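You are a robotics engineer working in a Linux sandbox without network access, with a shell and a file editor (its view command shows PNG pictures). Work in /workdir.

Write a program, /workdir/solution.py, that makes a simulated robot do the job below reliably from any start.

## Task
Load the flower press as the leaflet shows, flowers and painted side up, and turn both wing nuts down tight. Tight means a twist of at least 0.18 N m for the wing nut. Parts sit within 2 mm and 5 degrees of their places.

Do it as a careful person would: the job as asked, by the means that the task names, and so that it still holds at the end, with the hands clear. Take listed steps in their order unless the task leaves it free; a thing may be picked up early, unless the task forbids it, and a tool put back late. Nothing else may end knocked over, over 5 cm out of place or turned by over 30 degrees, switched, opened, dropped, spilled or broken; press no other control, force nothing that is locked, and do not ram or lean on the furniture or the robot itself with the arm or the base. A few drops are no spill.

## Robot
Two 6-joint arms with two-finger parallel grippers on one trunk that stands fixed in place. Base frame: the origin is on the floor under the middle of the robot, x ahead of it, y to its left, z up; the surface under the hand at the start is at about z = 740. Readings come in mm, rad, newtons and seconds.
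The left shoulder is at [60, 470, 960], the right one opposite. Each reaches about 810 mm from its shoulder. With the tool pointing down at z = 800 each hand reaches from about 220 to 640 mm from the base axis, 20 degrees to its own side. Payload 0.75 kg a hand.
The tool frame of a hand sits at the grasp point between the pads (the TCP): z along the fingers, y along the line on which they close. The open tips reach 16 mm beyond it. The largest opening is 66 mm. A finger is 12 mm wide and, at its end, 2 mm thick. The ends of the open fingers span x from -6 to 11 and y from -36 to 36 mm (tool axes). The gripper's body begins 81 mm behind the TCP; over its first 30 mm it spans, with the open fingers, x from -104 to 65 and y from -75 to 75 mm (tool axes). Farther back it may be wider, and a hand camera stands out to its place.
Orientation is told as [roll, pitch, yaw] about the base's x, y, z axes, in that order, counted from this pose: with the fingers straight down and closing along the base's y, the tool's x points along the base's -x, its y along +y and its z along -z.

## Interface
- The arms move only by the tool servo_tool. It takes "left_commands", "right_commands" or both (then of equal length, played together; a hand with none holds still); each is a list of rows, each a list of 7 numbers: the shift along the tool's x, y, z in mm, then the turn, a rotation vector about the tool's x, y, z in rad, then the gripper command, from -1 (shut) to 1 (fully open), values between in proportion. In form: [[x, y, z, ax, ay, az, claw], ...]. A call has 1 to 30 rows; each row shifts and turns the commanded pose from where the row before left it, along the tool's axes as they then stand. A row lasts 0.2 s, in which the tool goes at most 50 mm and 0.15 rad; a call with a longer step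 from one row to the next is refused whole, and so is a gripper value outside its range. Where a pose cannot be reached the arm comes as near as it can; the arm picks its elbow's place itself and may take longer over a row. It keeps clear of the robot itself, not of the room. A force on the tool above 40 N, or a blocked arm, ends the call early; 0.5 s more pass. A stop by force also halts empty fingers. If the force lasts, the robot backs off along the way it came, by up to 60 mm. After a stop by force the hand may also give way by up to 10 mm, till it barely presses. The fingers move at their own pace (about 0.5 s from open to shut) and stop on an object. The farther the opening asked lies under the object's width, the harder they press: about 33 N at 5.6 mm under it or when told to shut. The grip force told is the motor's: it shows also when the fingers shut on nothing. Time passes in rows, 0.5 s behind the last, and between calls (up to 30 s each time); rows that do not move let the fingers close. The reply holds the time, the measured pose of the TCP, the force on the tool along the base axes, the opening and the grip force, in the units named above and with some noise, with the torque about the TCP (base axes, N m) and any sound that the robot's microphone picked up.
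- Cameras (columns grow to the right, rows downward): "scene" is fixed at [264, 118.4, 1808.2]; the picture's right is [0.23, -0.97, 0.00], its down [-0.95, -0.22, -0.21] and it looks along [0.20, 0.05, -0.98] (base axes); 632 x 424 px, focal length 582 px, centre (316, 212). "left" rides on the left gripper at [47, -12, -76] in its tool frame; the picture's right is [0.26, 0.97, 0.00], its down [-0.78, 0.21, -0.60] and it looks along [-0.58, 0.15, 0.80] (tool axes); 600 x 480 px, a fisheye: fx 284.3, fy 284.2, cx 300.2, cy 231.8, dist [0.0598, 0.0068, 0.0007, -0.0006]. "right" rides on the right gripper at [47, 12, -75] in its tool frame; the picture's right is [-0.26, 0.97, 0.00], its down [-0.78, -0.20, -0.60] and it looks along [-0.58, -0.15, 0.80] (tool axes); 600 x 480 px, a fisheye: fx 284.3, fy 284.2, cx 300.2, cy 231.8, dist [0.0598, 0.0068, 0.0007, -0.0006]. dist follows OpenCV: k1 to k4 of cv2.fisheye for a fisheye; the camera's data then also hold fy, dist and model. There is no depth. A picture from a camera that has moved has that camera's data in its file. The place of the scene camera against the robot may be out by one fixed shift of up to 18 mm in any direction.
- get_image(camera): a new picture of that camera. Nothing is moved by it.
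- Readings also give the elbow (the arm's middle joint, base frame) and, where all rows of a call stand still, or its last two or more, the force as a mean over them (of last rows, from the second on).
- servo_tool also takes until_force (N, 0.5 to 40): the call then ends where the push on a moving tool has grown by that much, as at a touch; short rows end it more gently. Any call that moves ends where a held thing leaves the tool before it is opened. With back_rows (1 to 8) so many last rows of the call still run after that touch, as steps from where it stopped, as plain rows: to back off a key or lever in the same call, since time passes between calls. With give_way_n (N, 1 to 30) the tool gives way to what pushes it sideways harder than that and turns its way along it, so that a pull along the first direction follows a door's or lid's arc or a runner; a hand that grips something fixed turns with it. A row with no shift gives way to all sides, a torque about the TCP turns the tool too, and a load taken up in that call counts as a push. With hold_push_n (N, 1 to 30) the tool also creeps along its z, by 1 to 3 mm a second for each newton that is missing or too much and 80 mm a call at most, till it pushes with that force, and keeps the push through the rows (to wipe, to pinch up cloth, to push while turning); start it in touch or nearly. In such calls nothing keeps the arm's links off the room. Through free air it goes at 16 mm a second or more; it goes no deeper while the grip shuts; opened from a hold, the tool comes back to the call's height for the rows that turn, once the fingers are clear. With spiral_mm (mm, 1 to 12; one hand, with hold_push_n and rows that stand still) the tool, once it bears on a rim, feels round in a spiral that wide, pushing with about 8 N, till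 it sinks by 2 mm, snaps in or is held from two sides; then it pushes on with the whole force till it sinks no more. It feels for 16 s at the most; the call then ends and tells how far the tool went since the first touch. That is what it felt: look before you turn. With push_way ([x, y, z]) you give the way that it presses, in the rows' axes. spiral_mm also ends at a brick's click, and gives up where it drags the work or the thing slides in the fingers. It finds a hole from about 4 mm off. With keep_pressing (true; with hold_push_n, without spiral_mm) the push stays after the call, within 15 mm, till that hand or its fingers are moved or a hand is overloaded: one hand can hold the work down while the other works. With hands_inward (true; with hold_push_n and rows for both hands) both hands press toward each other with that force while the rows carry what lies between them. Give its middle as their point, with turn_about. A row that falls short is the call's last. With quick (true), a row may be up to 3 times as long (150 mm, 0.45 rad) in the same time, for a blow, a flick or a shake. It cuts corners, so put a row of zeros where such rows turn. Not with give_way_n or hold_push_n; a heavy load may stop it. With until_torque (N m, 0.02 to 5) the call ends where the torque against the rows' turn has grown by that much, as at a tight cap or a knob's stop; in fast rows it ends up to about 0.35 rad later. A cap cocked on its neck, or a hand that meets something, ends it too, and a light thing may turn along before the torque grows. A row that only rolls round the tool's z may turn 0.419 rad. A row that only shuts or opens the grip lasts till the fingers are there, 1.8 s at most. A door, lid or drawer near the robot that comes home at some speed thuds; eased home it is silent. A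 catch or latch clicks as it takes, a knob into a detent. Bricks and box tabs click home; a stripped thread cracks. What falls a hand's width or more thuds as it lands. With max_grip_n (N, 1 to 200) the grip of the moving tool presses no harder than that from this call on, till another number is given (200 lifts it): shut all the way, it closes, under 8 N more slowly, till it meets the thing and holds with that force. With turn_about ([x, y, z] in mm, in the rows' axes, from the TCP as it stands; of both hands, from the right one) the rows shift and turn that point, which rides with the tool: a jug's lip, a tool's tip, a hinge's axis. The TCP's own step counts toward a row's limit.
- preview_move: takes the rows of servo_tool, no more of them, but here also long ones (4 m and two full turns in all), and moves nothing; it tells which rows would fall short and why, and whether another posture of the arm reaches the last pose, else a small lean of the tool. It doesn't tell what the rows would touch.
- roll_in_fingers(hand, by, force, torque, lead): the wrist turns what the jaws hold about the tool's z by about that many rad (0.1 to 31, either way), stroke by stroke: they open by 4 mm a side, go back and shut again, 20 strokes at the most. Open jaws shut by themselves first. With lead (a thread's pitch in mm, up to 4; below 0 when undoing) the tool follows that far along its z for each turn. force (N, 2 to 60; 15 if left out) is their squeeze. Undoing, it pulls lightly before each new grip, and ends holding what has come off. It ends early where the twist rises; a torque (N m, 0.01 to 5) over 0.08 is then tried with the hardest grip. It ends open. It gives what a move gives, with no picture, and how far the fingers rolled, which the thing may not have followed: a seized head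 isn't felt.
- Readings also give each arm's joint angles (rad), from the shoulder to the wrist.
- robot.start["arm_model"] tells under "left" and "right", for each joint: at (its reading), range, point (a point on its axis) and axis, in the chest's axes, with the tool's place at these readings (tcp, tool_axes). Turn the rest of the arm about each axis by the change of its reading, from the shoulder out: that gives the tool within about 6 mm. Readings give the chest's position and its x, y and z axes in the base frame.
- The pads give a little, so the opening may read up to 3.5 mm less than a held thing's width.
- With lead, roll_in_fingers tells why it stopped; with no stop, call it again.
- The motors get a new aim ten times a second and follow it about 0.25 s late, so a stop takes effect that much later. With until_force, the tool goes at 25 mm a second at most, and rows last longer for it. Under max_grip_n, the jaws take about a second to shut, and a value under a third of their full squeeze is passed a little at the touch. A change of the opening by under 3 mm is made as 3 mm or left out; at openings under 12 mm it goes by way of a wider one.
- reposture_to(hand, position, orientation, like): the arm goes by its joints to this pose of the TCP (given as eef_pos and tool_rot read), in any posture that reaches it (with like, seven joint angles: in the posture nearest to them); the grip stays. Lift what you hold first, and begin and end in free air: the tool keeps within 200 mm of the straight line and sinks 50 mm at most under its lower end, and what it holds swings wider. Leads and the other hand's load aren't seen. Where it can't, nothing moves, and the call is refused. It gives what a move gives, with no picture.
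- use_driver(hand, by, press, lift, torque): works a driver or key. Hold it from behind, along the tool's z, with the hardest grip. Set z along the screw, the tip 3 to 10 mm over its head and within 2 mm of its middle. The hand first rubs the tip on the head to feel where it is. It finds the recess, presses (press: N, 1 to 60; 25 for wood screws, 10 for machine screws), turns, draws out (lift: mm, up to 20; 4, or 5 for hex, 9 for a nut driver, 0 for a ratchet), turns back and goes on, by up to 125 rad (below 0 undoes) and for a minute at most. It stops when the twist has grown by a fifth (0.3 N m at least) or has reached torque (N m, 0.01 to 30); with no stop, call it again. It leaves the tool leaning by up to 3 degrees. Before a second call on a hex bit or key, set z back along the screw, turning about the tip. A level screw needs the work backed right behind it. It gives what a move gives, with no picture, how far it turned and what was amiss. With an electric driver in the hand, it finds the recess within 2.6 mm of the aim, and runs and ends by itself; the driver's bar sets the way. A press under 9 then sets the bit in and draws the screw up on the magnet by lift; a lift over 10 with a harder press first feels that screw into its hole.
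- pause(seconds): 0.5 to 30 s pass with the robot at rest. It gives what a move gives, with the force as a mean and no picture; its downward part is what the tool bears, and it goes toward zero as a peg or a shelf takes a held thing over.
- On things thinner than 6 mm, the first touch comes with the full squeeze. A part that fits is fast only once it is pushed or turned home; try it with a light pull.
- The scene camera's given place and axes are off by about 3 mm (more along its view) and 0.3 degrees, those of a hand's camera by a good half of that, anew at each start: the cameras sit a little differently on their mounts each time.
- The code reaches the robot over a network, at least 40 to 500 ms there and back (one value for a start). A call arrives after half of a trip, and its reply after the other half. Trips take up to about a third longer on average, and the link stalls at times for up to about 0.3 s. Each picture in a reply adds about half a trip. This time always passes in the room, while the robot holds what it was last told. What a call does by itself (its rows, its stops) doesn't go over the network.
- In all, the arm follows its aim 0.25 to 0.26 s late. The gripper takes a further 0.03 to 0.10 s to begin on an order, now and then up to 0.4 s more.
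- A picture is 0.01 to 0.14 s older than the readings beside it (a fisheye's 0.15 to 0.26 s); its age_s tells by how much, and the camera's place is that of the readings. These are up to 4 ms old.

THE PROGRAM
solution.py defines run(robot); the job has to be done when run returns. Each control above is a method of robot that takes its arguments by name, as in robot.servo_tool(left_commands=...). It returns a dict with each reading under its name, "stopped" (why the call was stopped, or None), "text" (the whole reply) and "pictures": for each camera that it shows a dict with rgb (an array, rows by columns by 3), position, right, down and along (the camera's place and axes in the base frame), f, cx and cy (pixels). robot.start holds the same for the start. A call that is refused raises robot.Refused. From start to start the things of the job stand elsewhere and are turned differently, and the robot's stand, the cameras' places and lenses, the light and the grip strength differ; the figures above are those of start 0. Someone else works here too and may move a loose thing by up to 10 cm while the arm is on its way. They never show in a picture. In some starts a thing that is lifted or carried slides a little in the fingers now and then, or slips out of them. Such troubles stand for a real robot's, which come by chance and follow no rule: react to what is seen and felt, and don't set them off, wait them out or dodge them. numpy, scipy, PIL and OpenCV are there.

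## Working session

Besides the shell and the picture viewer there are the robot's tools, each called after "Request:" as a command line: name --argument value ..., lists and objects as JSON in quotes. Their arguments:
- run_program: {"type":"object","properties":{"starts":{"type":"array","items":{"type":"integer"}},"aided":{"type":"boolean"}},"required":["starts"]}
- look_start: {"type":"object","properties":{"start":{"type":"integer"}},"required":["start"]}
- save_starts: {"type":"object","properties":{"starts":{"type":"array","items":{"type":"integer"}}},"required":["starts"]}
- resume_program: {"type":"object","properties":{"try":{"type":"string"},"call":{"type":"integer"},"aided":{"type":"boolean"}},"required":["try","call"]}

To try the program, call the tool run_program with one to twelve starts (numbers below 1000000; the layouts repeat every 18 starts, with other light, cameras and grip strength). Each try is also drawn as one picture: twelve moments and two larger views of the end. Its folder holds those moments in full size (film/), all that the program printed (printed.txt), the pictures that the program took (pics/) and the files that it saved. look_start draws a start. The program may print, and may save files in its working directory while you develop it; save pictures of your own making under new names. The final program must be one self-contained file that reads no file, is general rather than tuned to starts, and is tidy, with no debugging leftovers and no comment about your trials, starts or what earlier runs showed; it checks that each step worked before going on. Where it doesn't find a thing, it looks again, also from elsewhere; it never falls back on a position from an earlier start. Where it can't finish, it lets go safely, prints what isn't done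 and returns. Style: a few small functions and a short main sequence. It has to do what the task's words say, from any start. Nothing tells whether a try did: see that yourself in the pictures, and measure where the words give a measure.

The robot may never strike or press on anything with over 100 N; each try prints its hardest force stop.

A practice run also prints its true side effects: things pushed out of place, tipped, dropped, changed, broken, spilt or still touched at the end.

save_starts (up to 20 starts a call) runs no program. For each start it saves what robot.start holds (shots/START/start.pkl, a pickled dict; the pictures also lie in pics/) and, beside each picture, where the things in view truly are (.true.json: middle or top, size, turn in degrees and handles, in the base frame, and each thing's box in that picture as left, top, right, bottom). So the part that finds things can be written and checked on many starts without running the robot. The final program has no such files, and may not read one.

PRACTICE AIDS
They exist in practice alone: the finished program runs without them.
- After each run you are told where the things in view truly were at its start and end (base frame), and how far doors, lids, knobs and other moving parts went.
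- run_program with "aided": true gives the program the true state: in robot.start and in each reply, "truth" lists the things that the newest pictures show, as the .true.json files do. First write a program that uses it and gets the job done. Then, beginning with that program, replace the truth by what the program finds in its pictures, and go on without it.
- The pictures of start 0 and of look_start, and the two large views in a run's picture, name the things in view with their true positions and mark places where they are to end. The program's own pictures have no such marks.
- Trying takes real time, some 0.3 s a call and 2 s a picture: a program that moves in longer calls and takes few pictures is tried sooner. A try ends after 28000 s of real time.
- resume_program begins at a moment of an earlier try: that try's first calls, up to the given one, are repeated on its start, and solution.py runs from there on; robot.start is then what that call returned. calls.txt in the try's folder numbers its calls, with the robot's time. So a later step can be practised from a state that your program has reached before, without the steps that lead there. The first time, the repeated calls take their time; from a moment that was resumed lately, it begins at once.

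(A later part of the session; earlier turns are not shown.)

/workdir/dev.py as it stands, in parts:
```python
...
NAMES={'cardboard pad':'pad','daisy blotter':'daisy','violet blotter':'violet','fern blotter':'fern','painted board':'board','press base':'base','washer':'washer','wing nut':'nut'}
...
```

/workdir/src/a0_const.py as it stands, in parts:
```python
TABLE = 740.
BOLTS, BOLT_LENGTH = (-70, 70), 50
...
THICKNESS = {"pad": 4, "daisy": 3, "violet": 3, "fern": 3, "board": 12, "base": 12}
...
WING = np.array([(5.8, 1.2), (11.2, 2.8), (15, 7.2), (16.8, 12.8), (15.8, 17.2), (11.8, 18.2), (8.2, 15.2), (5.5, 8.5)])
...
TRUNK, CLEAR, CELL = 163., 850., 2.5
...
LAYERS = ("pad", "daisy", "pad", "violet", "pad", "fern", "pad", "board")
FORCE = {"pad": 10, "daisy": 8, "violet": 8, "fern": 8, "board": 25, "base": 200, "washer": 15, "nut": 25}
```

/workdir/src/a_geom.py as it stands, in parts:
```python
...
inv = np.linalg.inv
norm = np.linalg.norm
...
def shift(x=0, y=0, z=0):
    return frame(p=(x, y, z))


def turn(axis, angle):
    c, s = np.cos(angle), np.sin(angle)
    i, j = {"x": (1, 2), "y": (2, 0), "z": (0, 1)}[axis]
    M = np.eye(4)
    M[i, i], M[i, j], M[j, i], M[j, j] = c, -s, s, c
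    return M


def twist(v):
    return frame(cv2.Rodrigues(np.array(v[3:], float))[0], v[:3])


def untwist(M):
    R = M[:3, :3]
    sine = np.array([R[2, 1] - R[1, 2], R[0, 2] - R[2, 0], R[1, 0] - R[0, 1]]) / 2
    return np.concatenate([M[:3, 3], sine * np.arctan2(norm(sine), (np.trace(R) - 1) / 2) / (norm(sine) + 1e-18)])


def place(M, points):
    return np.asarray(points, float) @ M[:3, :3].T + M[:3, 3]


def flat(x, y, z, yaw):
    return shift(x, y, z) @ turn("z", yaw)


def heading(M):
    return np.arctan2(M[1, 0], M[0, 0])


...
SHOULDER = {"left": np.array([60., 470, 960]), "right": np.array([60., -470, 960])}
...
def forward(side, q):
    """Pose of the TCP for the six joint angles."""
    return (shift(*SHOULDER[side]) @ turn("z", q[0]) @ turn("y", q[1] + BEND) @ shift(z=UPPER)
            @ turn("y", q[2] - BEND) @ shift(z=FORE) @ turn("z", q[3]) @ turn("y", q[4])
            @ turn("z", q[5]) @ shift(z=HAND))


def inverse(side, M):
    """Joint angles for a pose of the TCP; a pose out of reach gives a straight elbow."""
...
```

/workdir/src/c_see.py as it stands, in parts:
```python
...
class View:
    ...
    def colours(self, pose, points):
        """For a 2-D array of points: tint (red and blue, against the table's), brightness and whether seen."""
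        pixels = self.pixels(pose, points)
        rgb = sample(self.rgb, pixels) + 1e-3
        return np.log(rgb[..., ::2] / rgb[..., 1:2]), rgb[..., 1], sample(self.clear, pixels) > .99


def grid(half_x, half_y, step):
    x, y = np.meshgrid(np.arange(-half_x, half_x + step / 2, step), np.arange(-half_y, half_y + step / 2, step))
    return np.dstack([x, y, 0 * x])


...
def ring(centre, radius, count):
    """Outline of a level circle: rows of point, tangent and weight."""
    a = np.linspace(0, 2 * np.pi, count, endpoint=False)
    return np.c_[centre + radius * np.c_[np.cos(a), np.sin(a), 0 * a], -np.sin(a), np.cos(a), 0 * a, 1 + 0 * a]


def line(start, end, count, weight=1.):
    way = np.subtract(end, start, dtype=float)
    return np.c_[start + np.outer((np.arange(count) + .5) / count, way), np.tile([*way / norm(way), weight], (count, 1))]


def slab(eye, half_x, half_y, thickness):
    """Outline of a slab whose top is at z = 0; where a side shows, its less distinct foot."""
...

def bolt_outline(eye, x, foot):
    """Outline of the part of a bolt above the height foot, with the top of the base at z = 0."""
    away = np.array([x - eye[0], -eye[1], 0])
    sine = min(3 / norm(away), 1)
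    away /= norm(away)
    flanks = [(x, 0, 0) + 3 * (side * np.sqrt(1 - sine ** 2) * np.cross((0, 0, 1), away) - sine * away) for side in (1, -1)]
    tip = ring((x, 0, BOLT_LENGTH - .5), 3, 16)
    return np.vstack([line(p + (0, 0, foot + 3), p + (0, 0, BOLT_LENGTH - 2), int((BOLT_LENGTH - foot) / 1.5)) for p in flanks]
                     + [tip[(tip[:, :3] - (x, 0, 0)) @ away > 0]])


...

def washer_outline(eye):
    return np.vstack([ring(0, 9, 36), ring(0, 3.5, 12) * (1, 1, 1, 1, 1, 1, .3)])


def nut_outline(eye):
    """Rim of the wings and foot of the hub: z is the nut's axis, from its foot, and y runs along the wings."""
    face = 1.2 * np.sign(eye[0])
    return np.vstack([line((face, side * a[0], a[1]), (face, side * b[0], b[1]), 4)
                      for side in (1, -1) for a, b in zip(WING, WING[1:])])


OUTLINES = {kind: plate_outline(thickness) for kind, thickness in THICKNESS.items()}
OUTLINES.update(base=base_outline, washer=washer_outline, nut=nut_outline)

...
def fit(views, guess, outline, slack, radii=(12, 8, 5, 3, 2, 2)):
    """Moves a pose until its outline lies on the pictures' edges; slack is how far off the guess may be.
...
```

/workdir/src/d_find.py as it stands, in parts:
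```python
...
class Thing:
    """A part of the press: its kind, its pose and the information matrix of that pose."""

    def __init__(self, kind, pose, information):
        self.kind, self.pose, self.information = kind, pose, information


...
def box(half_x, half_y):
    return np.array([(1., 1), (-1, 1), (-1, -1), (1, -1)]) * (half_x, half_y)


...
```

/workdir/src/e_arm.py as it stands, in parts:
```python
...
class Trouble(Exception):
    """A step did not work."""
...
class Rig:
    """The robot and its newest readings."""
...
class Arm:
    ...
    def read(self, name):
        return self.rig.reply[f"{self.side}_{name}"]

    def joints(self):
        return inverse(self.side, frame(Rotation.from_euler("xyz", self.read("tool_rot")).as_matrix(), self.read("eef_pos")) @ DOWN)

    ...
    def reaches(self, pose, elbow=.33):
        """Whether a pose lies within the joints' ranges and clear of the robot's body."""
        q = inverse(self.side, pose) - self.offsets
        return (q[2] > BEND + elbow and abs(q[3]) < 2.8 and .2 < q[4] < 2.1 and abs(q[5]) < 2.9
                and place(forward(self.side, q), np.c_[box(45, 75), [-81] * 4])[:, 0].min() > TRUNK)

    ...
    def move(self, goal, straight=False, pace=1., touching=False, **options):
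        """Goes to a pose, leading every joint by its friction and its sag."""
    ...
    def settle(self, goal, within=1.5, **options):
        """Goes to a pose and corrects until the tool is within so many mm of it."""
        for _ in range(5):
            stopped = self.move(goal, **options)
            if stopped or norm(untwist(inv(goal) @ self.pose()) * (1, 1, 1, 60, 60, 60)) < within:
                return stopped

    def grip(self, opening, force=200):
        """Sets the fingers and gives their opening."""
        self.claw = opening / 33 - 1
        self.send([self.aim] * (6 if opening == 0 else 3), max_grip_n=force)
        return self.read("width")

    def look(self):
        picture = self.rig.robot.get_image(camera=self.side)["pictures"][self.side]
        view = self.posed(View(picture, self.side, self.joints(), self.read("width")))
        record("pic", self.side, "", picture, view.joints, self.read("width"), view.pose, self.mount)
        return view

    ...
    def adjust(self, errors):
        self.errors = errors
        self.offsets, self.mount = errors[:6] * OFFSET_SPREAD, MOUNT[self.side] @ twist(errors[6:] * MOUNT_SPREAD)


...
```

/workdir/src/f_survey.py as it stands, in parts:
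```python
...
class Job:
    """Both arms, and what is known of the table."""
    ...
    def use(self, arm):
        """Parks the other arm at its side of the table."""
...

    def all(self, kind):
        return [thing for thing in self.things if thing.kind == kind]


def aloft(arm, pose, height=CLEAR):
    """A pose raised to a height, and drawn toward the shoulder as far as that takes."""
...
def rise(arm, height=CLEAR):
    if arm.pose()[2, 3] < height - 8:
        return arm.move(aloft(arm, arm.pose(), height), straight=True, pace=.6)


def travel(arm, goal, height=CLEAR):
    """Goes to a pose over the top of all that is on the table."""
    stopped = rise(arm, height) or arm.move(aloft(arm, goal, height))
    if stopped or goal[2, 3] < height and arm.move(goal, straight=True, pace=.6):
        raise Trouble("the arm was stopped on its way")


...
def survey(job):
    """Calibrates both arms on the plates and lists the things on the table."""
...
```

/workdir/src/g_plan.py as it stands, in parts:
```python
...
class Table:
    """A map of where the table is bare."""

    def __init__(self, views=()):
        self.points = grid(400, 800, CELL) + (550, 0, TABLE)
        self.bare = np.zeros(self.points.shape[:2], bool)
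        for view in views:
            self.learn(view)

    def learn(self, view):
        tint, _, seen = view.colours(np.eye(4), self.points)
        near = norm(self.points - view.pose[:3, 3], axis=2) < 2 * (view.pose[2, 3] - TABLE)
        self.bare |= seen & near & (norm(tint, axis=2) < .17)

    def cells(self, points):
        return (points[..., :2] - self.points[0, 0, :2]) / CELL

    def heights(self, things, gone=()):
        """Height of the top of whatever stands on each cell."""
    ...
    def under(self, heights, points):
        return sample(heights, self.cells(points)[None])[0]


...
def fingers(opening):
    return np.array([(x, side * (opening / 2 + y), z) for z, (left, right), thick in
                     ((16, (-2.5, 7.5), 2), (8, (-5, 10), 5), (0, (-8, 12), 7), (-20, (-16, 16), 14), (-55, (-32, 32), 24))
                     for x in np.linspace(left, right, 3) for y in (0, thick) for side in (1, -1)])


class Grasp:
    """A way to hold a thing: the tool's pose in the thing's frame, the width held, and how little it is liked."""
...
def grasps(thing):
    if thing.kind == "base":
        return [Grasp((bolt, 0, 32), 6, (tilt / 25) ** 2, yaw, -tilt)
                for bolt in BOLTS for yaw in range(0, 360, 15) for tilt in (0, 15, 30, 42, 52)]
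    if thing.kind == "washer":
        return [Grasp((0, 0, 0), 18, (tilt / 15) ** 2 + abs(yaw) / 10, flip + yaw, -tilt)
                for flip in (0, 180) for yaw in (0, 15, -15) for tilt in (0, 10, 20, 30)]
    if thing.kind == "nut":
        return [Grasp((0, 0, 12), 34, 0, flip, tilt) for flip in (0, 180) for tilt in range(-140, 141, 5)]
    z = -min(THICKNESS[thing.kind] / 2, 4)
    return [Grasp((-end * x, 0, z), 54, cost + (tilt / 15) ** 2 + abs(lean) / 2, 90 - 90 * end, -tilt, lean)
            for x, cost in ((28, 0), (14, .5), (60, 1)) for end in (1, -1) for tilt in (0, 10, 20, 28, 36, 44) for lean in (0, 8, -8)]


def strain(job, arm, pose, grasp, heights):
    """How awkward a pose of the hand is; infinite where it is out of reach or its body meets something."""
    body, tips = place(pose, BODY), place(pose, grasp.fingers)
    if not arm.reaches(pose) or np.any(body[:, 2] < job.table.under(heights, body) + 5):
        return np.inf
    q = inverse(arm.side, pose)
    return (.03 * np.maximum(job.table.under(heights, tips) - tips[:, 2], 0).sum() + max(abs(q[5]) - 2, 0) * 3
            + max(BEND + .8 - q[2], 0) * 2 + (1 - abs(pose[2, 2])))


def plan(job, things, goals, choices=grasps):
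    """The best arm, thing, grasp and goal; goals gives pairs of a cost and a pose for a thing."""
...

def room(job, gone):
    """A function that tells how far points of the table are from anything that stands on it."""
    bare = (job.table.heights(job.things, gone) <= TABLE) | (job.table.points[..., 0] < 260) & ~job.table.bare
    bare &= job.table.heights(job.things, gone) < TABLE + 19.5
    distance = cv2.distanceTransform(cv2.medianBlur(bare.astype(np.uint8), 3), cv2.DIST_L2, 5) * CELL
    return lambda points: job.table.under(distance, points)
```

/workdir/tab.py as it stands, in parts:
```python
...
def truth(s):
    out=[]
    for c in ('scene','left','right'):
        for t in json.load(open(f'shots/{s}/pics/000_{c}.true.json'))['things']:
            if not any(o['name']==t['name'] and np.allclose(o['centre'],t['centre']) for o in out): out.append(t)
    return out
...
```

View /workdir/pics/m.png

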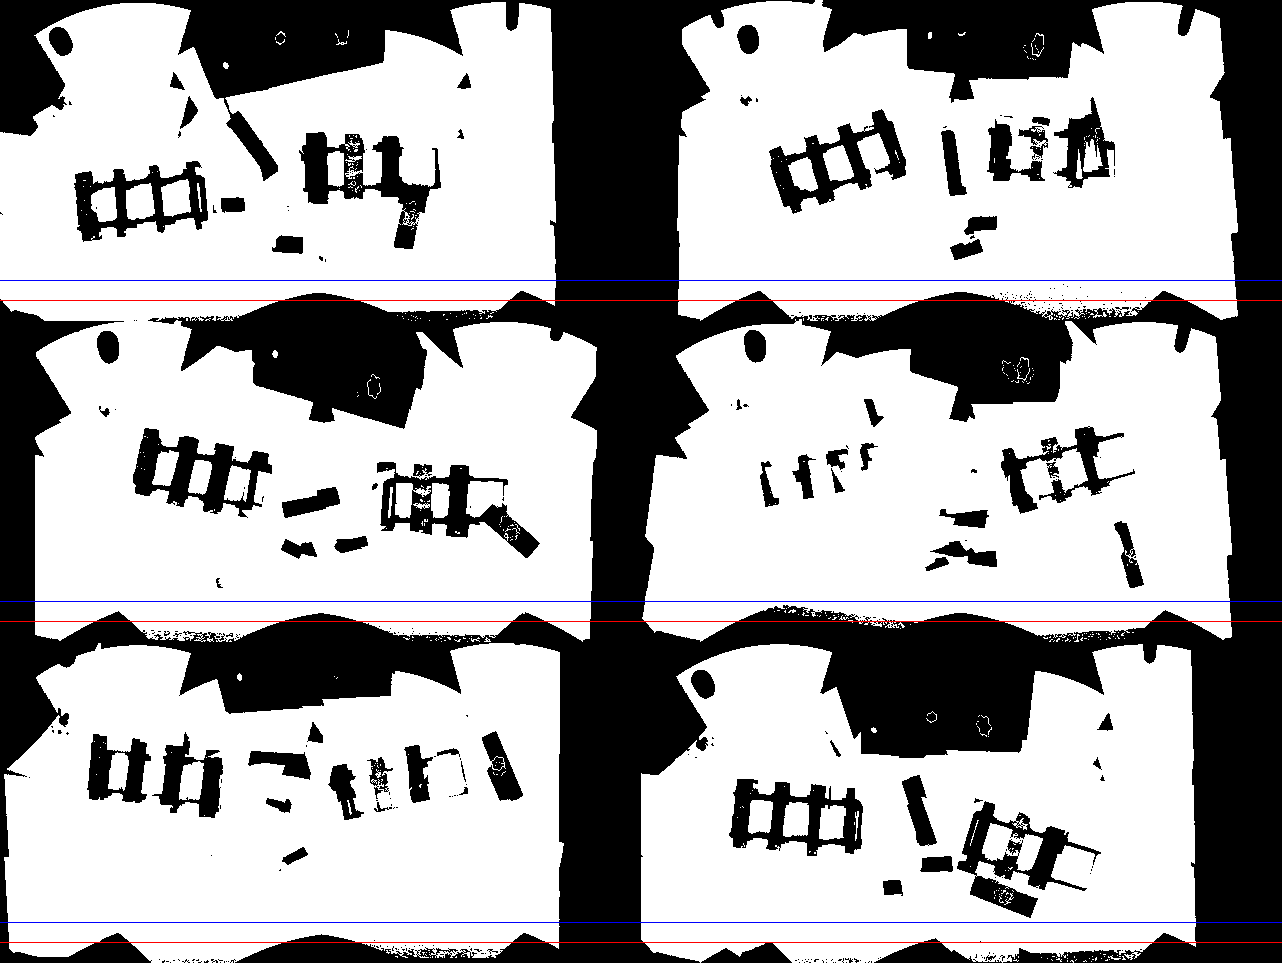

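```bash
cd /workdir && python - <<'E'
p='/workdir/src/g_plan.py';s=open(p).read()
a=s.index("    def __init__(self, views=()):");b=s.index("    def cells(")
s=s[:a]+'''    def __init__(self, views=()):
        self.points = grid(400, 800, CELL) + (550, 0, TABLE + 5)
        self.bare = self.points[..., 0] < 230
        for view in views:
            tint, _, seen = view.colours(np.eye(4), self.points)
            near = norm(self.points - view.pose[:3, 3], axis=2) < 2 * (view.pose[2, 3] - TABLE)
            self.bare |= seen & near & (norm(tint, axis=2) < .17)

'''+s[b:]
a=s.index("def room(")
s=s[:a]+'''def room(job, gone, more=()):
    """A function that tells how far points of the table are from anything that stands on it."""
    bare = job.table.heights([*job.things, *more], gone) <= TABLE
    distance = cv2.distanceTransform(cv2.medianBlur(bare.astype(np.uint8), 3), cv2.DIST_L2, 5) * CELL
    return lambda points: job.table.under(distance, np.array(points))


def work_places(job, gone):
    """Poses for the base, with their costs: on bare table, and where both arms reach both bolts."""
    distance, places = room(job, gone), []
    for x in range(255, 400, 10):
        for y in range(-90, 91, 15):
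            for yaw in (0, -.15, .15, -.3, .3):
                pose = flat(x, y, TABLE + 12, np.pi / 2 + yaw)
                bolts = place(pose, [(bolt, 0, 0) for bolt in BOLTS])
                far = np.array([[norm((bolt - shoulder)[:2]) for bolt in bolts] for shoulder in SHOULDER.values()])
                gap = distance(place(pose, grid(85, 27, 9).reshape(-1, 3))).min()
                if gap > 8 and bolts[:, 0].min() > 254 and far.min(1).max() < 560:
                    places.append((max(40 - gap, 0) / 8 + np.maximum(far - 585, 0).sum() / 20 + abs(x - 265) / 100 + abs(y) / 100 + abs(yaw), pose))
    return sorted(places, key=lambda place: place[0])[:6]


def nut_places(job, nut, upright):
    """Poses on bare table, out of the press's way, in which a nut may be put down."""
    distance = room(job, [nut], [Thing("base", job.site)])
    spots = grid(90, 345, 15).reshape(-1, 3) + (370, 0, TABLE)
    far = np.array([norm((spots - shoulder)[:, :2], axis=1) for shoulder in SHOULDER.values()])
    costs = np.maximum(90 - distance(spots), 0) / 15 + norm(spots - nut.pose[:3, 3], axis=1) / 400 + 9 * (distance(spots) < 30)
    costs += np.maximum(far.min(0) - 480, 0) / 40 + 9 * (far.min(0) > 575)
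    chosen = []
    for i in np.argsort(costs):
        if len(chosen) < 8 and all(norm(spots[i] - spots[j]) > 70 for j in chosen):
            chosen.append(i)
    if upright:
        stances = [(abs(lean) * 8, shift(z=7 * abs(lean)) @ turn("y", lean)) for lean in (0, -.17, .17, -.35, .35)]
    else:
        stances = [(0, shift(-9, 0, 7) @ turn("y", np.pi / 2))]
    return [(costs[i] + cost, flat(*spots[i], yaw) @ stance) for i in chosen for yaw in np.radians(np.arange(0, 360, 45)) for cost, stance in stances]
'''
open(p,'w').write(s)
p='/workdir/src/d_find.py';s=open(p).read()
s=s.replace("def __init__(self, kind, pose, information):","def __init__(self, kind, pose, information=None):")
open(p,'w').write(s)
p='/workdir/src/c_see.py';s=open(p).read()
a=s.index("def bolt_outline(");b=s.index("def washer_outline(")
s=s[:a]+'''def cylinder(eye, x, radius, low, high, foot=1.):
    """Outline of a cylinder along z, whose axis is shifted by x; foot is the weight of its lower rim."""
    away = np.array([x - eye[0], -eye[1], 0])
    sine = min(radius / norm(away), 1)
    away /= norm(away)
    flanks = [(x, 0, 0) + radius * (side * np.sqrt(1 - sine ** 2) * np.cross((0, 0, 1), away) - sine * away) for side in (1, -1)]
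    rims = [(ring((x, 0, high), radius, 20), eye[2] > high), (ring((x, 0, low), radius, 20) * (1, 1, 1, 1, 1, 1, foot), eye[2] < low)]
    return np.vstack([line(p + (0, 0, low + 1.5), p + (0, 0, high - .5), int((high - low) / 1.5)) for p in flanks]
                     + [rim[((rim[:, :3] - (x, 0, 0)) @ away > -sine * radius) == faces] for rim, faces in rims if foot or faces])


def bolts_outline(stack):
    return lambda eye: np.vstack([cylinder(eye, x, 3, stack + 1, BOLT_LENGTH - 1, 0) for x in BOLTS])


def press_outline(stack):
    """Outline of the base, whose top is at z = 0, under a stack of some height."""
    return lambda eye: np.vstack([slab(eye, 85, 27, 12 + stack) + (0, 0, stack, 0, 0, 0, 0), bolts_outline(stack)(eye)])


'''+s[b:]
s=s.replace("base=base_outline","base=press_outline(0)")
s=s.replace('''                      for side in (1, -1) for a, b in zip(WING, WING[1:])])''','''                      for side in (1, -1) for a, b in zip(WING, WING[1:])] + [cylinder(eye, 0, 7, 0, 8) * (1, 1, 1, 1, 1, 1, .5)])''')
open(p,'w').write(s)
E
cat > src/h_skills.py <<'E'


# ---------------------------------------------------------------- handling things

DIP = np.eye(6)[1]


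def slack(thing):
    """How far a thing that lies in view may be from where it is thought to be."""
    if thing.kind == "washer":
        return 5, 5, .5, .02, .02, .01
    if thing.kind == "nut":
        return (5, 5, .5, .01, .01, .3) if thing.pose[2, 2] > .7 else (.5, 5, 5, .3, .02, .1)
    return 10, 10, 3, .04, .04, .1


def refit(view, thing, span=0):
    """Measures a thing anew, seeking it within span mm of its place."""
    starts = [shift(x, y) @ thing.pose for x in {-span, 0, span} for y in {-span, 0, span}]
    radii = (4, 3, 2, 2) if thing.kind in ("nut", "washer") else (10, 6, 3, 2, 2)
    pose, _, matched = max((fit([view], start, OUTLINES[thing.kind], slack(thing), radii) for start in starts), key=lambda found: found[2])
    note("refit", thing.kind, untwist(inv(thing.pose) @ pose) * (1, 1, 1, 1e3, 1e3, 1e3), round(matched, 2))
    record("fit", thing.kind, pose)
    if matched < .4:
        raise Trouble(f"the {thing.kind} is not where it was")
    thing.pose = pose


def in_hand(arm):
    """Measures how the load sits in the fingers."""
    view, kind = arm.look(), arm.load.kind
    spread = (2, .5, 2, .03, .15, .05) if kind in THICKNESS else (2, .5, 1, .03, .05, .03)
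    starts = [arm.held] + [shift(z=z) @ twist((0, 0, 0, 0, tilt, 0)) @ arm.held for z, tilt in ((2, 0), (-2, 0), (0, .1), (0, -.1))]
    pose, _, matched = max((fit([view], arm.pose() @ start, OUTLINES[kind], spread, (6, 4, 3, 2, 2)) for start in starts), key=lambda found: found[2])
    note("in hand", kind, untwist(inv(arm.pose()) @ pose @ inv(arm.held)) * (1, 1, 1, 1e3, 1e3, 1e3), round(matched, 2), arm.read("width"))
    record("fit", kind, pose)
    if matched < .3 or arm.read("width") < 2:
        raise Trouble(f"the {kind} is not in the fingers")
    arm.held = inv(arm.pose()) @ pose
    return view


def pick(job, arm, thing, grasp):
    job.use(arm).grip(grasp.opening)
    travel(arm, aloft(arm, thing.pose @ grasp.pose @ shift(z=-55), 0))
    for back, span, within in ((18, 4, 3), (0, 0, 1.2)):
        refit(arm.look(), thing, span)
        if arm.settle(thing.pose @ grasp.pose @ shift(z=-back), within, straight=True, pace=.4):
            raise Trouble(f"the hand was stopped on its way to the {thing.kind}")
    arm.held = inv(arm.pose()) @ thing.pose
    note("at grasp", untwist(inv(thing.pose @ grasp.pose) @ arm.pose()) * (1, 1, 1, 1e3, 1e3, 1e3))
    width = arm.grip(0, FORCE[thing.kind])
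    note("width", width, arm.read("grip_force"))
    if not -4 < width - grasp.width < 2:
        raise Trouble(f"the fingers missed the {thing.kind}")
    arm.load, arm.opening = thing, grasp.opening
    if rise(arm, arm.pose()[2, 3] + 30):
        raise Trouble(f"the {thing.kind} did not come up")
    in_hand(arm)


def release(arm):
    """Opens the fingers and draws them back."""
    arm.grip(arm.opening)
    arm.load = None
    arm.move(aloft(arm, arm.pose() @ shift(z=-50), 0), straight=True, pace=.5)


def set_down(arm, goal):
    thing = arm.load
    travel(arm, shift(z=25) @ goal @ inv(arm.held))
    in_hand(arm)
    arm.settle(shift(z=5) @ goal @ inv(arm.held), 2, straight=True, pace=.4)
    arm.move(shift(z=-.5) @ goal @ inv(arm.held), straight=True, pace=.15, touching=True)
    note("set down", untwist(inv(goal) @ arm.pose() @ arm.held) * (1, 1, 1, 1e3, 1e3, 1e3))
    release(arm)
    thing.pose = goal


def carry(job, arm, thing, grasp, goal):
    """Moves a thing to another place on the table."""
    pick(job, arm, thing, grasp)
    job.table.bare |= job.table.heights([], [thing]) <= TABLE
    set_down(arm, goal)
    if thing.kind == "nut" and goal[2, 2] > .7:
        thing.pose = flat(*goal[:2, 3], TABLE, heading(goal))
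    refit(arm.look(), thing, 4)


def measure_press(job, arm):
    """Measures the press, and then its bolts alone, in the hand's picture."""
    view = arm.look()
    pose, _, matched = fit([view], job.press.pose, press_outline(job.stack()), (5, 5, .5, .003, .003, .1), (12, 8, 5, 3, 3))
    fine, _, bolts = fit([view], pose, bolts_outline(job.stack()), (1, 1, .2, .002, .002, .01), (3, 2, 2))
    note("press", untwist(inv(job.press.pose) @ pose) * (1, 1, 1, 1e3, 1e3, 1e3), untwist(inv(pose) @ fine) * (1, 1, 1, 1e3, 1e3, 1e3), round(matched, 2), round(bolts, 2))
    record("fit", job.stack(), fine)
    if matched < .3:
        raise Trouble("the press is not where it was")
    job.press.pose = flat(*fine[:2, 3], TABLE + 12, heading(fine))
    return fine


def line_up(arm, goal, holes):
    """Stops just above a pose, such that a dip of the shoulder alone takes the holes to their places."""
    targets = place(goal, holes)

    def miss(q):
        a, b = (place(forward(arm.side, q + dip * DIP), holes) for dip in (0, .01))
        return (a + (b - a) * (targets - a)[:, 2:] / (b - a)[:, 2:] - targets)[:, :2].ravel()

    arm.settle(forward(arm.side, inverse(arm.side, goal) - .01 * DIP), 1.5, pace=.3)
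    for attempt in range(20):
        q = arm.joints() + arm.offsets
        error = miss(q)
        if abs(error).max() < .25 + .025 * attempt:
            break
        slopes = np.stack([miss(q + 1e-4 * e) - error for e in np.eye(6)[3:]], 1) / 1e-4
        q[3:] -= np.linalg.lstsq(slopes, error, rcond=.05)[0]
        arm.move(forward(arm.side, q))
    note("lined up", attempt, error, (place(arm.pose(), holes) - targets)[:, 2])


def thread_on(arm, goal, holes):
    """Lowers the load's holes over the bolts' tips, which they meet at goal; tells whether they went on."""
    line_up(arm, goal @ inv(arm.held), place(arm.held, holes))
    arm.look()
    q = arm.joints() + arm.offsets
    q[1] = inverse(arm.side, goal @ inv(arm.held))[1] + .015
    arm.move(forward(arm.side, q), pace=.04, touching=True)
    in_hand(arm)
    sunk = (place(goal, holes) - place(arm.pose() @ arm.held, holes))[:, 2]
    note("SUNK", arm.load.kind, sunk, arm.read("contact_force"))
    return sunk.min() > 2.5


def slide_down(arm, depth):
    """Lowers the load along the bolts and lets it go."""
    arm.move(shift(z=-depth) @ arm.pose(), straight=True, pace=.2, touching=True)
    in_hand(arm)
    release(arm)
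E
cat > src/i_steps.py <<'E'


# ---------------------------------------------------------------- the steps of the job

def must(chosen, what):
    if not chosen:
        raise Trouble(f"found no way to take {what}")
    return chosen


def stand_nuts(job):
    """Stands the wing nuts on their hubs, out of the press's way."""
    job.site = must(work_places(job, job.all("nut") + job.all("base")), "the base to a bare place")[0][1]
    for nut in job.all("nut"):
        for _ in range(3):
            if nut.pose[2, 2] < .7:
                carry(job, *must(plan(job, [nut], lambda nut: nut_places(job, nut, True))
                                 or plan(job, [nut], lambda nut: nut_places(job, nut, False)), "a wing nut"))


def bring_base(job):
    def places(base):
        return [(cost, pose @ turn("z", flip)) for cost, pose in work_places(job, [base]) for flip in (0, np.pi)]

    chosen = must(plan(job, job.all("base"), places), "the base")
    carry(job, *chosen)
    job.press = chosen[1]


def add_layer(job, kind):
    thickness = THICKNESS[kind]
    top = job.stack() + thickness + (2 if kind == "board" else 5)
    arm, plate, grasp, goal = must(plan(job, job.all(kind), lambda plate: [
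        (0, job.press.pose @ flat(0, 0, top, flip)) for flip in (0, np.pi)]), f"the {kind}")
    on_tips = shift(z=BOLT_LENGTH - .5 + thickness - top) @ inv(job.press.pose) @ goal
    job.use(arm).grip(grasp.opening)
    travel(arm, shift(z=4) @ job.press.pose @ on_tips @ grasp.pose)
    goal = measure_press(job, arm) @ on_tips
    pick(job, arm, plate, grasp)
    holes = [(bolt, 0, -thickness) for bolt in BOLTS]
    for _ in range(2):
        travel(arm, shift(z=12) @ goal @ inv(arm.held))
        in_hand(arm)
        if thread_on(arm, goal, holes):
            slide_down(arm, (arm.pose() @ arm.held)[2, 3] - TABLE - 12 - top)
            job.things.remove(plate)
            job.layers.append(kind)
            measure_press(job, arm)
            return
    raise Trouble(f"the {kind} did not go over the bolts")


def add_washer(job, bolt):
    top = job.stack() + 7
    arm, washer, grasp, goal = must(plan(job, job.all("washer"), lambda washer: [
        (0, job.press.pose @ flat(bolt, 0, top, yaw)) for yaw in np.radians(np.arange(0, 360, 15))]), "a washer")
    on_tip = shift(z=BOLT_LENGTH + 1.5 - top) @ inv(job.press.pose) @ goal
    pick(job, arm, washer, grasp)
    for _ in range(4):
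        travel(arm, shift(z=30) @ job.press.pose @ on_tip @ inv(arm.held))
        in_hand(arm)
        if thread_on(arm, measure_press(job, arm) @ on_tip, [(0, 0, -2)]):
            slide_down(arm, (arm.pose() @ arm.held)[2, 3] - TABLE - 12 - top)
            job.things.remove(washer)
            arm.look()
            return
    raise Trouble("the washer did not go over its bolt")


def let_go(job):
    """Puts back what a hand still holds, and lifts the hands clear."""
    for arm in job.busy:
        try:
            if arm.load and arm.read("width") > 2:
                set_down(arm, arm.load.pose)
        except Trouble:
            pass
        arm.load = None
        arm.grip(min(arm.read("width") + 12, 66))
        rise(arm)
E
python - <<'E'
p='/workdir/src/f_survey.py';s=open(p).read()
s=s.replace('''    def all(self, kind):''','''    def stack(self):
        return sum(THICKNESS[kind] for kind in self.layers)

    def all(self, kind):''')
open(p,'w').write(s)
E
cat > exp/e10.py <<'E'


def body(robot):
    job = Job(robot)
    survey(job)
    save(job)
    steps = [(stand_nuts,), (bring_base,), *[(add_layer, kind) for kind in LAYERS], *[(add_washer, bolt) for bolt in BOLTS]]
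    for step, *arguments in steps:
        for attempt in range(2):
            note("STEP", step.__name__, *arguments, "t", job.arms[0].rig.reply["time"], "call", job.arms[0].rig.calls)
            try:
                step(job, *arguments)
                break
            except Trouble as why:
                note("TROUBLE", why)
                let_go(job)
        save(job)
    let_go(job)

def run(robot):
    try: body(robot)
    finally: dump()
E
cat > exp/dbg.py <<'E'


import pickle
LOG = []
def record(*a): LOG.append(a)
def note(*a):
    LOG.append(("note", *a))
    with open("notes.txt", "a") as f: print(*a, file=f)
def dump(): pickle.dump(LOG, open("log.pkl", "wb"))
def save(job):
    state = dict(things=[(t.kind, t.pose) for t in job.things], press=job.things.index(job.press) if job.press in job.things else None, bare=job.table.bare, layers=list(job.layers),
                 site=getattr(job, "site", None), busy=[a.side for a in job.busy], arms=[(a.errors, a.aim, a.claw, a.sightings) for a in job.arms])
    pickle.dump(state, open(f"state_{job.arms[0].rig.calls}.pkl", "wb"))
def restore(job, path):
    state = pickle.load(open(path, "rb"))
    job.things = [Thing(*t) for t in state["things"]]
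    job.press = None if state["press"] is None else job.things[state["press"]]
    job.table.bare, job.layers, job.site = state["bare"], state["layers"], state["site"]
    job.busy = [a for a in job.arms if a.side in state["busy"]]
    for a, (errors, aim, claw, sightings) in zip(job.arms, state["arms"]):
        a.adjust(errors); a.aim, a.claw, a.sightings = aim, claw, sightings
class Counting:
    def __init__(self, robot, rig): self.robot, self.rig, self.start = robot, rig, robot.start
    def __getattr__(self, name):
        def call(**arguments):
            self.rig.calls += 1
            return getattr(self.robot, name)(**arguments)
        return call
_init = Rig.__init__
def _counting(self, robot): self.calls = 0; _init(self, Counting(robot, self))
Rig.__init__ = _counting
np.set_printoptions(precision=2, suppress=True, linewidth=200)
E
cat > build.sh <<'E'
#!/bin/sh
cd /workdir; cat src/a_geom.py src/a0_const.py src/c_see.py src/d_find.py src/e_arm.py src/f_survey.py src/g_plan.py src/h_skills.py src/i_steps.py exp/dbg.py "$@" > solution.py
E
./build.sh exp/e10.py
cat > a29.py <<'E'
# offline plan check on true layouts
import time,sys
exec(open('/workdir/solution.py').read())
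from tab import truth
from dev import NAMES
note=lambda *a:None
class FakeArm(Arm):
    def __init__(s,side): s.side=side;s.adjust(np.zeros(12))
def layout(s):
    job=Job.__new__(Job);job.arms=[FakeArm('left'),FakeArm('right')];job.table=Table();job.table.bare[:]=True;job.press=None;job.layers=[];job.things=[]
    for t in truth(s):
        k=NAMES.get(t['name']);x,y,_=t['centre'];yaw=np.radians(t['yaw']);top=t['foot_top_z'][1]
        def paint(M,hx,hy): 
            m=job.table.bare.astype(np.uint8);cv2.fillConvexPoly(m,np.round(job.table.cells(place(M,np.c_[box(hx,hy),[0]*4]))).astype(np.int32),0);job.table.bare=m>0
        if t['name']=='washer rest': paint(flat(x,y,0,yaw),39,20)
        elif t['name']=='drying rest':
            for o in(-45,45): paint(flat(x,y,0,yaw)@shift(y=o),t['size'][0]/2,5)
        elif k=='nut': job.things.append(Thing(k,flat(x,y,747,yaw+np.pi/2)@shift(x=-9)@turn('y',np.pi/2)))
        elif k=='washer': job.things.append(Thing(k,flat(x,y,756,yaw-np.pi/2)))
        else: job.things.append(Thing(k,flat(x,y,752 if k in('base','board') else top,yaw)))
    return job
def desc(c):
    a,t,g,goal=c;M=t.pose@g.pose;N=goal@g.pose
    return f'{t.kind}:{a.side[0]}{np.degrees(np.arccos(-M[2,2])):.0f}/{np.degrees(np.arccos(-N[2,2])):.0f}'
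if __name__=='__main__':
  for s in range(18):
    job=layout(s);t0=time.time();out=[]
    job.site=work_places(job,job.all('nut')+job.all('base'))[0][1]
    for nut in job.all('nut'):
        for _ in range(3):
            if nut.pose[2,2]<.7:
                c=plan(job,[nut],lambda n:nut_places(job,n,True)) or plan(job,[nut],lambda n:nut_places(job,n,False))
                if not c: out.append('NUT FAIL');break
                out.append(desc(c)+str(c[3][:2,3].round().astype(int)));nut.pose=c[3]
    c=plan(job,job.all('base'),lambda b:[(k,p@turn('z',f)) for k,p in work_places(job,[b]) for f in(0,np.pi)])
    if not c: print(s,*out,'BASE FAIL');continue
    out.append(desc(c)+str(c[3][:2,3].round().astype(int)));job.press=c[1];job.press.pose=c[3]
    for kind in LAYERS:
        top=job.stack()+THICKNESS[kind]+5
        c=plan(job,job.all(kind),lambda p:[(0,job.press.pose@flat(0,0,top,f)) for f in(0,np.pi)])
        if not c: out.append(kind+' FAIL');continue
        if not desc(c).endswith('0/0') or desc(c)[-4].isdigit(): out.append(desc(c)+f'@{abs(c[2].pose[0,3]):.0f}')
        job.things.remove(c[1]);job.layers.append(kind)
    for b in BOLTS:
        c=plan(job,job.all('washer'),lambda w:[(0,job.press.pose@flat(b,0,44,y)) for y in np.radians(np.arange(0,360,15))])
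        if not c: out.append('washer FAIL');continue
        out.append(desc(c));job.things.remove(c[1])
    print(s,*out,f'{time.time()-t0:.0f}s',flush=True)
E
python a29.py
```

```text
0 nut:r45/45[ 355 -330] nut:l40/50[280 195] base:l15/15[255   0] daisy:r10/10@27 fern:l20/20@29 washer:l0/0 washer:l0/0 1s
1 nut:l35/55[ 280 -180] nut:l45/45[280 180] base:r15/15[265   0] washer:l0/0 washer:r0/0 1s
2 nut:r35/45[ 385 -120] nut:r45/45[280 195] base:l15/15[265   0] daisy:r10/10@27 fern:r10/10@59 washer:l0/0 washer:l0/0 1s
3 nut:l35/55[ 310 -180] nut:l40/50[385 165] base:l15/15[255   0] fern:r10/10@27 washer:l0/0 washer:r0/0 1s
4 nut:l35/55[ 385 -120] nut:l35/55[ 280 -180] base:l30/30[265   0] fern:r10/10@27 washer:l0/0 washer:l10/10 1s
5 nut:l35/55[ 295 -180] nut:r45/45[ 310 -285] base:l0/0[265   0] washer:l0/0 washer:r0/0 1s
6 nut:l40/50[ 385 -120] nut:r35/55[370 150] base:l30/30[265   0] fern:r10/10@59 washer:l0/0 washer:l10/10 1s
7 NUT FAIL nut:r40/50[ 280 -255] base:l0/0[265   0] daisy:r10/10@27 fern:r10/10@59 washer:l0/0 washer:l10/10 1s
8 nut:l35/55[ 325 -180] nut:l30/50[280 330] base:r15/15[265   0] washer:l0/0 washer:r0/0 1s
9 NUT FAIL nut:l35/55[ 325 -180] base:l0/0[265   0] washer:l0/0 washer:r0/0 1s
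10 nut:l35/55[ 280 -180] nut:l35/55[ 385 -120] base:l0/0[265   0] daisy:r10/10@27 fern:r21/21@29 washer:l0/0 washer:l0/0 1s
11 nut:l40/50[ 370 -150] nut:l50/50[ 280 -201] nut:r40/50[ 280 -210] base:l0/0[265   0] daisy:r10/10@27 fern:r20/20@61 washer:l0/0 washer:l0/0 2s
12 nut:r45/45[ 385 -120] nut:l35/55[ 280 -180] base:l30/30[265   0] fern:r20/20@61 board:r10/10@59 washer:l0/0 washer:l0/0 2s
13 nut:l35/55[ 385 -120] nut:l35/55[ 280 -180] base:l30/30[265   0] daisy:r10/10@27 fern:r10/10@27 washer:l0/0 washer:l10/10 1s
14 NUT FAIL nut:l40/40[346 270] nut:l35/55[ 295 -180] base:l0/0[265   0] fern:l10/10@27 washer:l0/0 washer:l0/0 1s
15 nut:l35/55[325 345] nut:l40/50[280 270] base:l0/0[255  15] washer:l0/0 washer:l0/0 1s
16 nut:r35/55[295 225] nut:l35/55[ 280 -180] base:r15/15[265   0] washer:r0/0 washer:l0/0 1s
17 nut:l20/50[325 210] nut:l45/45[295 315] base:l0/0[255  30] board:r10/10@27 washer:l0/0 washer:l10/10 1s
```

```bash
cd /workdir && python - <<'E'
p='/workdir/src/g_plan.py';s=open(p).read()
s=s.replace('''        return [Grasp((0, 0, 12), 34, 0, flip, tilt) for flip in (0, 180) for tilt in range(-140, 141, 5)]''',
'''        return ([Grasp((0, 0, 12), 34, 0, flip, tilt) for flip in (0, 180) for tilt in range(-140, 141, 5)]
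                + [Grasp((0, 0, 6), 12, 4, yaw, 0, lean) for lean in (90, -90) for yaw in range(0, 360, 5)])''')
s=s.replace("if not arm.reaches(pose) or np.any(body[:, 2] < job.table.under(heights, body) + 5):",
"if tips[:, 2].min() < TABLE or np.any(body[:, 2] < np.maximum(job.table.under(heights, body) + 6, TABLE + 13)) or not arm.reaches(pose):")
s=s.replace("stances = [(abs(lean) * 8,","stances = [(lean ** 2 * 12,")
open(p,'w').write(s)
E
./build.sh exp/e10.py; python a29.py | cut -c1-110; sed -i 's/flat(x,y,747,yaw+np.pi\/2)/flat(x,y,747,yaw+np.pi\/2*int(sys.argv[1]))/' a29.py; python a29.py -1 | grep FAIL;  python a29.py 0 | grep FAIL; python a29.py 2 | grep FAIL
```

```text
0 nut:r40/40[ 355 -330] nut:r40/50[280 195] base:l15/15[255   0] daisy:r10/10@27 fern:l20/20@29 washer:l0/0 wa
1 nut:l30/50[ 280 -180] nut:l40/40[280 180] base:r15/15[265   0] washer:l0/0 washer:r0/0 1s
2 nut:r40/40[ 385 -120] nut:l40/50[ 280 -180] base:l15/15[265   0] daisy:r10/10@27 fern:r10/10@59 washer:l0/0 
3 nut:l40/40[385 120] nut:l40/50[ 325 -180] base:l15/15[255   0] fern:r10/10@27 washer:l0/0 washer:r0/0 1s
4 nut:l40/50[ 385 -120] nut:l40/50[ 280 -180] base:l30/30[265   0] fern:r10/10@27 washer:l0/0 washer:l10/10 1s
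5 nut:l40/50[ 295 -180] nut:r40/40[ 310 -285] base:l0/0[265   0] washer:l0/0 washer:r0/0 1s
6 nut:l40/40[370 150] nut:r30/40[ 385 -120] base:l30/30[265   0] fern:r10/10@59 washer:l0/0 washer:l10/10 1s
7 nut:l45/45[ 391 -144] nut:r0/0[ 391 -156] nut:r40/40[ 385 -150] nut:r40/40[ 280 -195] base:l0/0[265   0] dai
8 nut:l40/50[ 325 -180] nut:l30/40[310 180] base:r15/15[265   0] washer:l0/0 washer:r0/0 1s
9 NUT FAIL nut:l40/50[ 325 -180] base:l0/0[265   0] washer:l0/0 washer:r0/0 1s
10 nut:l40/50[ 280 -180] nut:l30/50[ 385 -120] base:l0/0[265   0] daisy:r10/10@27 fern:r21/21@29 washer:l0/0 w
11 nut:l40/50[ 370 -150] nut:l50/50[ 280 -201] nut:r40/40[ 280 -210] base:l0/0[265   0] daisy:r10/10@27 fern:r
12 nut:r40/40[ 385 -120] nut:l40/50[ 280 -180] base:l30/30[265   0] fern:r20/20@61 board:r10/10@59 washer:l0/0
13 nut:l40/50[ 385 -120] nut:l40/50[ 280 -180] base:l30/30[265   0] daisy:r10/10@27 fern:r10/10@27 washer:l0/0
14 nut:l30/30[355 201] nut:l40/50[ 295 -180] nut:l40/40[346 270] nut:l35/45[340 195] base:l0/0[265   0] fern:l
15 nut:l35/45[325 345] nut:l35/45[430 180] base:l0/0[255  15] washer:l0/0 washer:l0/0 1s
16 nut:r40/50[295 225] nut:l40/50[ 280 -180] base:r15/15[265   0] washer:r0/0 washer:l0/0 1s
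17 NUT FAIL nut:l40/40[310 210] base:l0/0[255  30] board:r10/10@27 washer:l0/0 washer:l10/10 1s
9 NUT FAIL nut:l15/55[ 325 -180] base:l0/0[265   0] washer:l0/0 washer:r0/0 1s
14 NUT FAIL nut:l50/40[355 210] base:l0/0[265   0] fern:l10/10@27 washer:l0/0 washer:l0/0 1s
17 NUT FAIL nut:r40/50[325 210] base:l0/0[255  30] board:r10/10@27 washer:l0/0 washer:l10/10 1s
9 NUT FAIL nut:l15/55[ 325 -180] base:l0/0[265   0] washer:l0/0 washer:r0/0 1s
14 NUT FAIL nut:l30/40[355 270] base:l0/0[265   0] fern:l10/10@27 washer:l0/0 washer:l0/0 1s
17 NUT FAIL nut:r30/50[310 210] base:l0/0[255  30] board:r10/10@27 washer:l0/0 washer:l10/10 1s
9 NUT FAIL nut:l40/50[ 325 -180] base:l0/0[265   0] washer:l0/0 washer:r0/0 1s
17 NUT FAIL nut:r30/50[325 210] base:l0/0[255  30] board:r10/10@27 washer:l0/0 washer:l10/10 1s
```

Request:
run_program --starts '[1,13]' --aided true

```text
start 1: the program crashed; ended at 209 s after 94 calls; force stops 0; side effects: none; picture: runs/013_start1/film.png
truly, at the start (base frame, mm): press base middle [523.0, 31.0, 771.0], turned -143.0 degrees; cardboard pad middle [551.0, 264.0, 756.0], turned 20.0 degrees; daisy blotter middle [523.0, -222.0, 755.0], turned -8.0 degrees; cardboard pad middle [514.0, -307.0, 756.0], turned -9.0 degrees; violet blotter middle [473.0, 507.0, 755.0], turned 20.0 degrees; cardboard pad middle [525.0, 345.0, 756.0], turned 19.0 degrees; fern blotter middle [531.0, -137.0, 755.0], turned -7.0 degrees; cardboard pad middle [499.0, 426.0, 756.0], turned 17.0 degrees; painted board middle [513.0, -486.0, 754.0], turned -103.0 degrees; washer middle [390.0, 104.0, 755.0], turned -93.0 degrees; washer middle [387.0, 9.0, 755.0], turned -91.0 degrees; wing nut middle [293.0, 60.0, 747.0], turned -63.0 degrees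; wing nut middle [343.0, -92.0, 747.0], turned -23.0 degrees; washer rest middle [392.0, 126.0, 747.0], turned -93.0 degrees; washer rest middle [386.0, -13.0, 747.0], turned -91.0 degrees; drying rest middle [519.0, -264.0, 747.0], turned -96.0 degrees
truly, at the end (base frame, mm): press base middle [523.0, 31.0, 771.0], turned -143.0 degrees; cardboard pad middle [551.0, 264.0, 756.0], turned 20.0 degrees; daisy blotter middle [523.0, -222.0, 755.0], turned -8.0 degrees; cardboard pad middle [514.0, -307.0, 756.0], turned -9.0 degrees; violet blotter middle [473.0, 507.0, 755.0], turned 20.0 degrees; cardboard pad middle [525.0, 345.0, 756.0], turned 19.0 degrees; fern blotter middle [531.0, -137.0, 755.0], turned -7.0 degrees; cardboard pad middle [499.0, 426.0, 756.0], turned 17.0 degrees; painted board middle [513.0, -486.0, 754.0], turned -103.0 degrees; washer middle [390.0, 104.0, 755.0], turned -93.0 degrees; washer middle [387.0, 9.0, 755.0], turned -91.0 degrees; wing nut middle [293.0, 60.0, 747.0], turned -63.0 degrees; wing nut middle [285.0, 176.0, 749.0], turned -179.0 degrees; washer rest middle [386.0, -13.0, 747.0], turned -91.0 degrees; washer rest middle [392.0, 126.0, 747.0], turned -93.0 degrees; drying rest middle [519.0, -264.0, 747.0], turned -96.0 degrees
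Traceback (most recent call last):
  File "solution.py", line 1041, in run
    try: body(robot)
         ~~~~^^^^^^^
  File "solution.py", line 1032, in body
    step(job, *arguments)
    ~~~~^^^^^^^^^^^^^^^^^
  File "solution.py", line 941, in add_layer
    arm, plate, grasp, goal = must(plan(job, job.all(kind), lambda plate: [
                                   ~~~~^^^^^^^^^^^^^^^^^^^^^^^^^^^^^^^^^^^^
  File "solution.py", line 719, in plan
    ends = sorted(goals(thing), key=lambda end: end[0])
                  ~~~~~^^^^^^^
  File "solution.py", line 942, in <lambda>
    (0, job.press.pose @ flat(0, 0, top, flip)) for flip in (0, np.pi)]), f"the {kind}")
        ^^^^^^^^^^^^^^
AttributeError: 'NoneType' object has no attribute 'pose'

During handling of the above exception, another exception occurred:

Traceback (most recent call last):
  File "solution.py", line 1042, in run
    finally: dump()
             ~~~~^^
  File "solution.py", line 997, in dump
    def dump(): pickle.dump(LOG, open("log.pkl", "wb"))
                ~~~~~~~~~~~^^^^^^^^^^^^^^^^^^^^^^^^^^^^
_pickle.PicklingError: Can't pickle <class '<run_path>.Trouble'>: import of module '<run_path>' failed

start 13: the program crashed; ended at 237 s after 117 calls; force stops 0; side effects: none; picture: runs/013_start13/film.png
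truly, at the start (base frame, mm): press base middle [646.0, 124.0, 771.0], turned -100.0 degrees; cardboard pad middle [586.0, 295.0, 756.0], turned -6.0 degrees; daisy blotter middle [572.0, -146.0, 755.0], turned 9.0 degrees; cardboard pad middle [588.0, -230.0, 756.0], turned 8.0 degrees; violet blotter middle [620.0, 548.0, 755.0], turned -6.0 degrees; cardboard pad middle [598.0, 380.0, 756.0], turned -7.0 degrees; fern blotter middle [556.0, -63.0, 755.0], turned 10.0 degrees; cardboard pad middle [609.0, 464.0, 756.0], turned -9.0 degrees; painted board middle [624.0, -435.0, 746.0], turned -157.0 degrees; washer middle [534.0, 101.0, 755.0], turned -108.0 degrees; washer middle [395.0, 105.0, 755.0], turned -63.0 degrees; wing nut middle [414.0, 279.0, 747.0], turned 93.0 degrees; wing nut middle [312.0, 94.0, 747.0], turned 77.0 degrees; washer rest middle [405.0, 85.0, 747.0], turned -63.0 degrees; drying rest middle [580.0, -188.0, 747.0], turned -79.0 degrees; washer rest middle [540.0, 122.0, 747.0], turned -108.0 degrees
truly, at the end (base frame, mm): press base middle [646.0, 124.0, 771.0], turned -100.0 degrees; cardboard pad middle [586.0, 295.0, 756.0], turned -6.0 degrees; daisy blotter middle [572.0, -146.0, 755.0], turned 9.0 degrees; cardboard pad middle [588.0, -230.0, 756.0], turned 8.0 degrees; violet blotter middle [620.0, 548.0, 755.0], turned -6.0 degrees; cardboard pad middle [598.0, 380.0, 756.0], turned -7.0 degrees; fern blotter middle [556.0, -63.0, 755.0], turned 10.0 degrees; cardboard pad middle [609.0, 464.0, 756.0], turned -9.0 degrees; painted board middle [624.0, -435.0, 746.0], turned -157.0 degrees; washer middle [534.0, 101.0, 755.0], turned -108.0 degrees; washer middle [395.0, 105.0, 755.0], turned -63.0 degrees; wing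 nut middle [284.0, -181.0, 749.0], turned 0.0 degrees; wing nut middle [388.0, -133.0, 749.0], turned -4.0 degrees; washer rest middle [405.0, 85.0, 747.0], turned -63.0 degrees; drying rest middle [580.0, -188.0, 747.0], turned -79.0 degrees; washer rest middle [540.0, 122.0, 747.0], turned -108.0 degrees
Traceback (most recent call last):
  File "solution.py", line 1041, in run
    try: body(robot)
         ~~~~^^^^^^^
  File "solution.py", line 1032, in body
    step(job, *arguments)
    ~~~~^^^^^^^^^^^^^^^^^
  File "solution.py", line 941, in add_layer
    arm, plate, grasp, goal = must(plan(job, job.all(kind), lambda plate: [
                                   ~~~~^^^^^^^^^^^^^^^^^^^^^^^^^^^^^^^^^^^^
  File "solution.py", line 719, in plan
    ends = sorted(goals(thing), key=lambda end: end[0])
                  ~~~~~^^^^^^^
  File "solution.py", line 942, in <lambda>
    (0, job.press.pose @ flat(0, 0, top, flip)) for flip in (0, np.pi)]), f"the {kind}")
        ^^^^^^^^^^^^^^
AttributeError: 'NoneType' object has no attribute 'pose'

During handling of the above exception, another exception occurred:

Traceback (most recent call last):
  File "solution.py", line 1042, in run
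    finally: dump()
             ~~~~^^
  File "solution.py", line 997, in dump
    def dump(): pickle.dump(LOG, open("log.pkl", "wb"))
                ~~~~~~~~~~~^^^^^^^^^^^^^^^^^^^^^^^^^^^^
_pickle.PicklingError: Can't pickle <class '<run_path>.Trouble'>: import of module '<run_path>' failed
```

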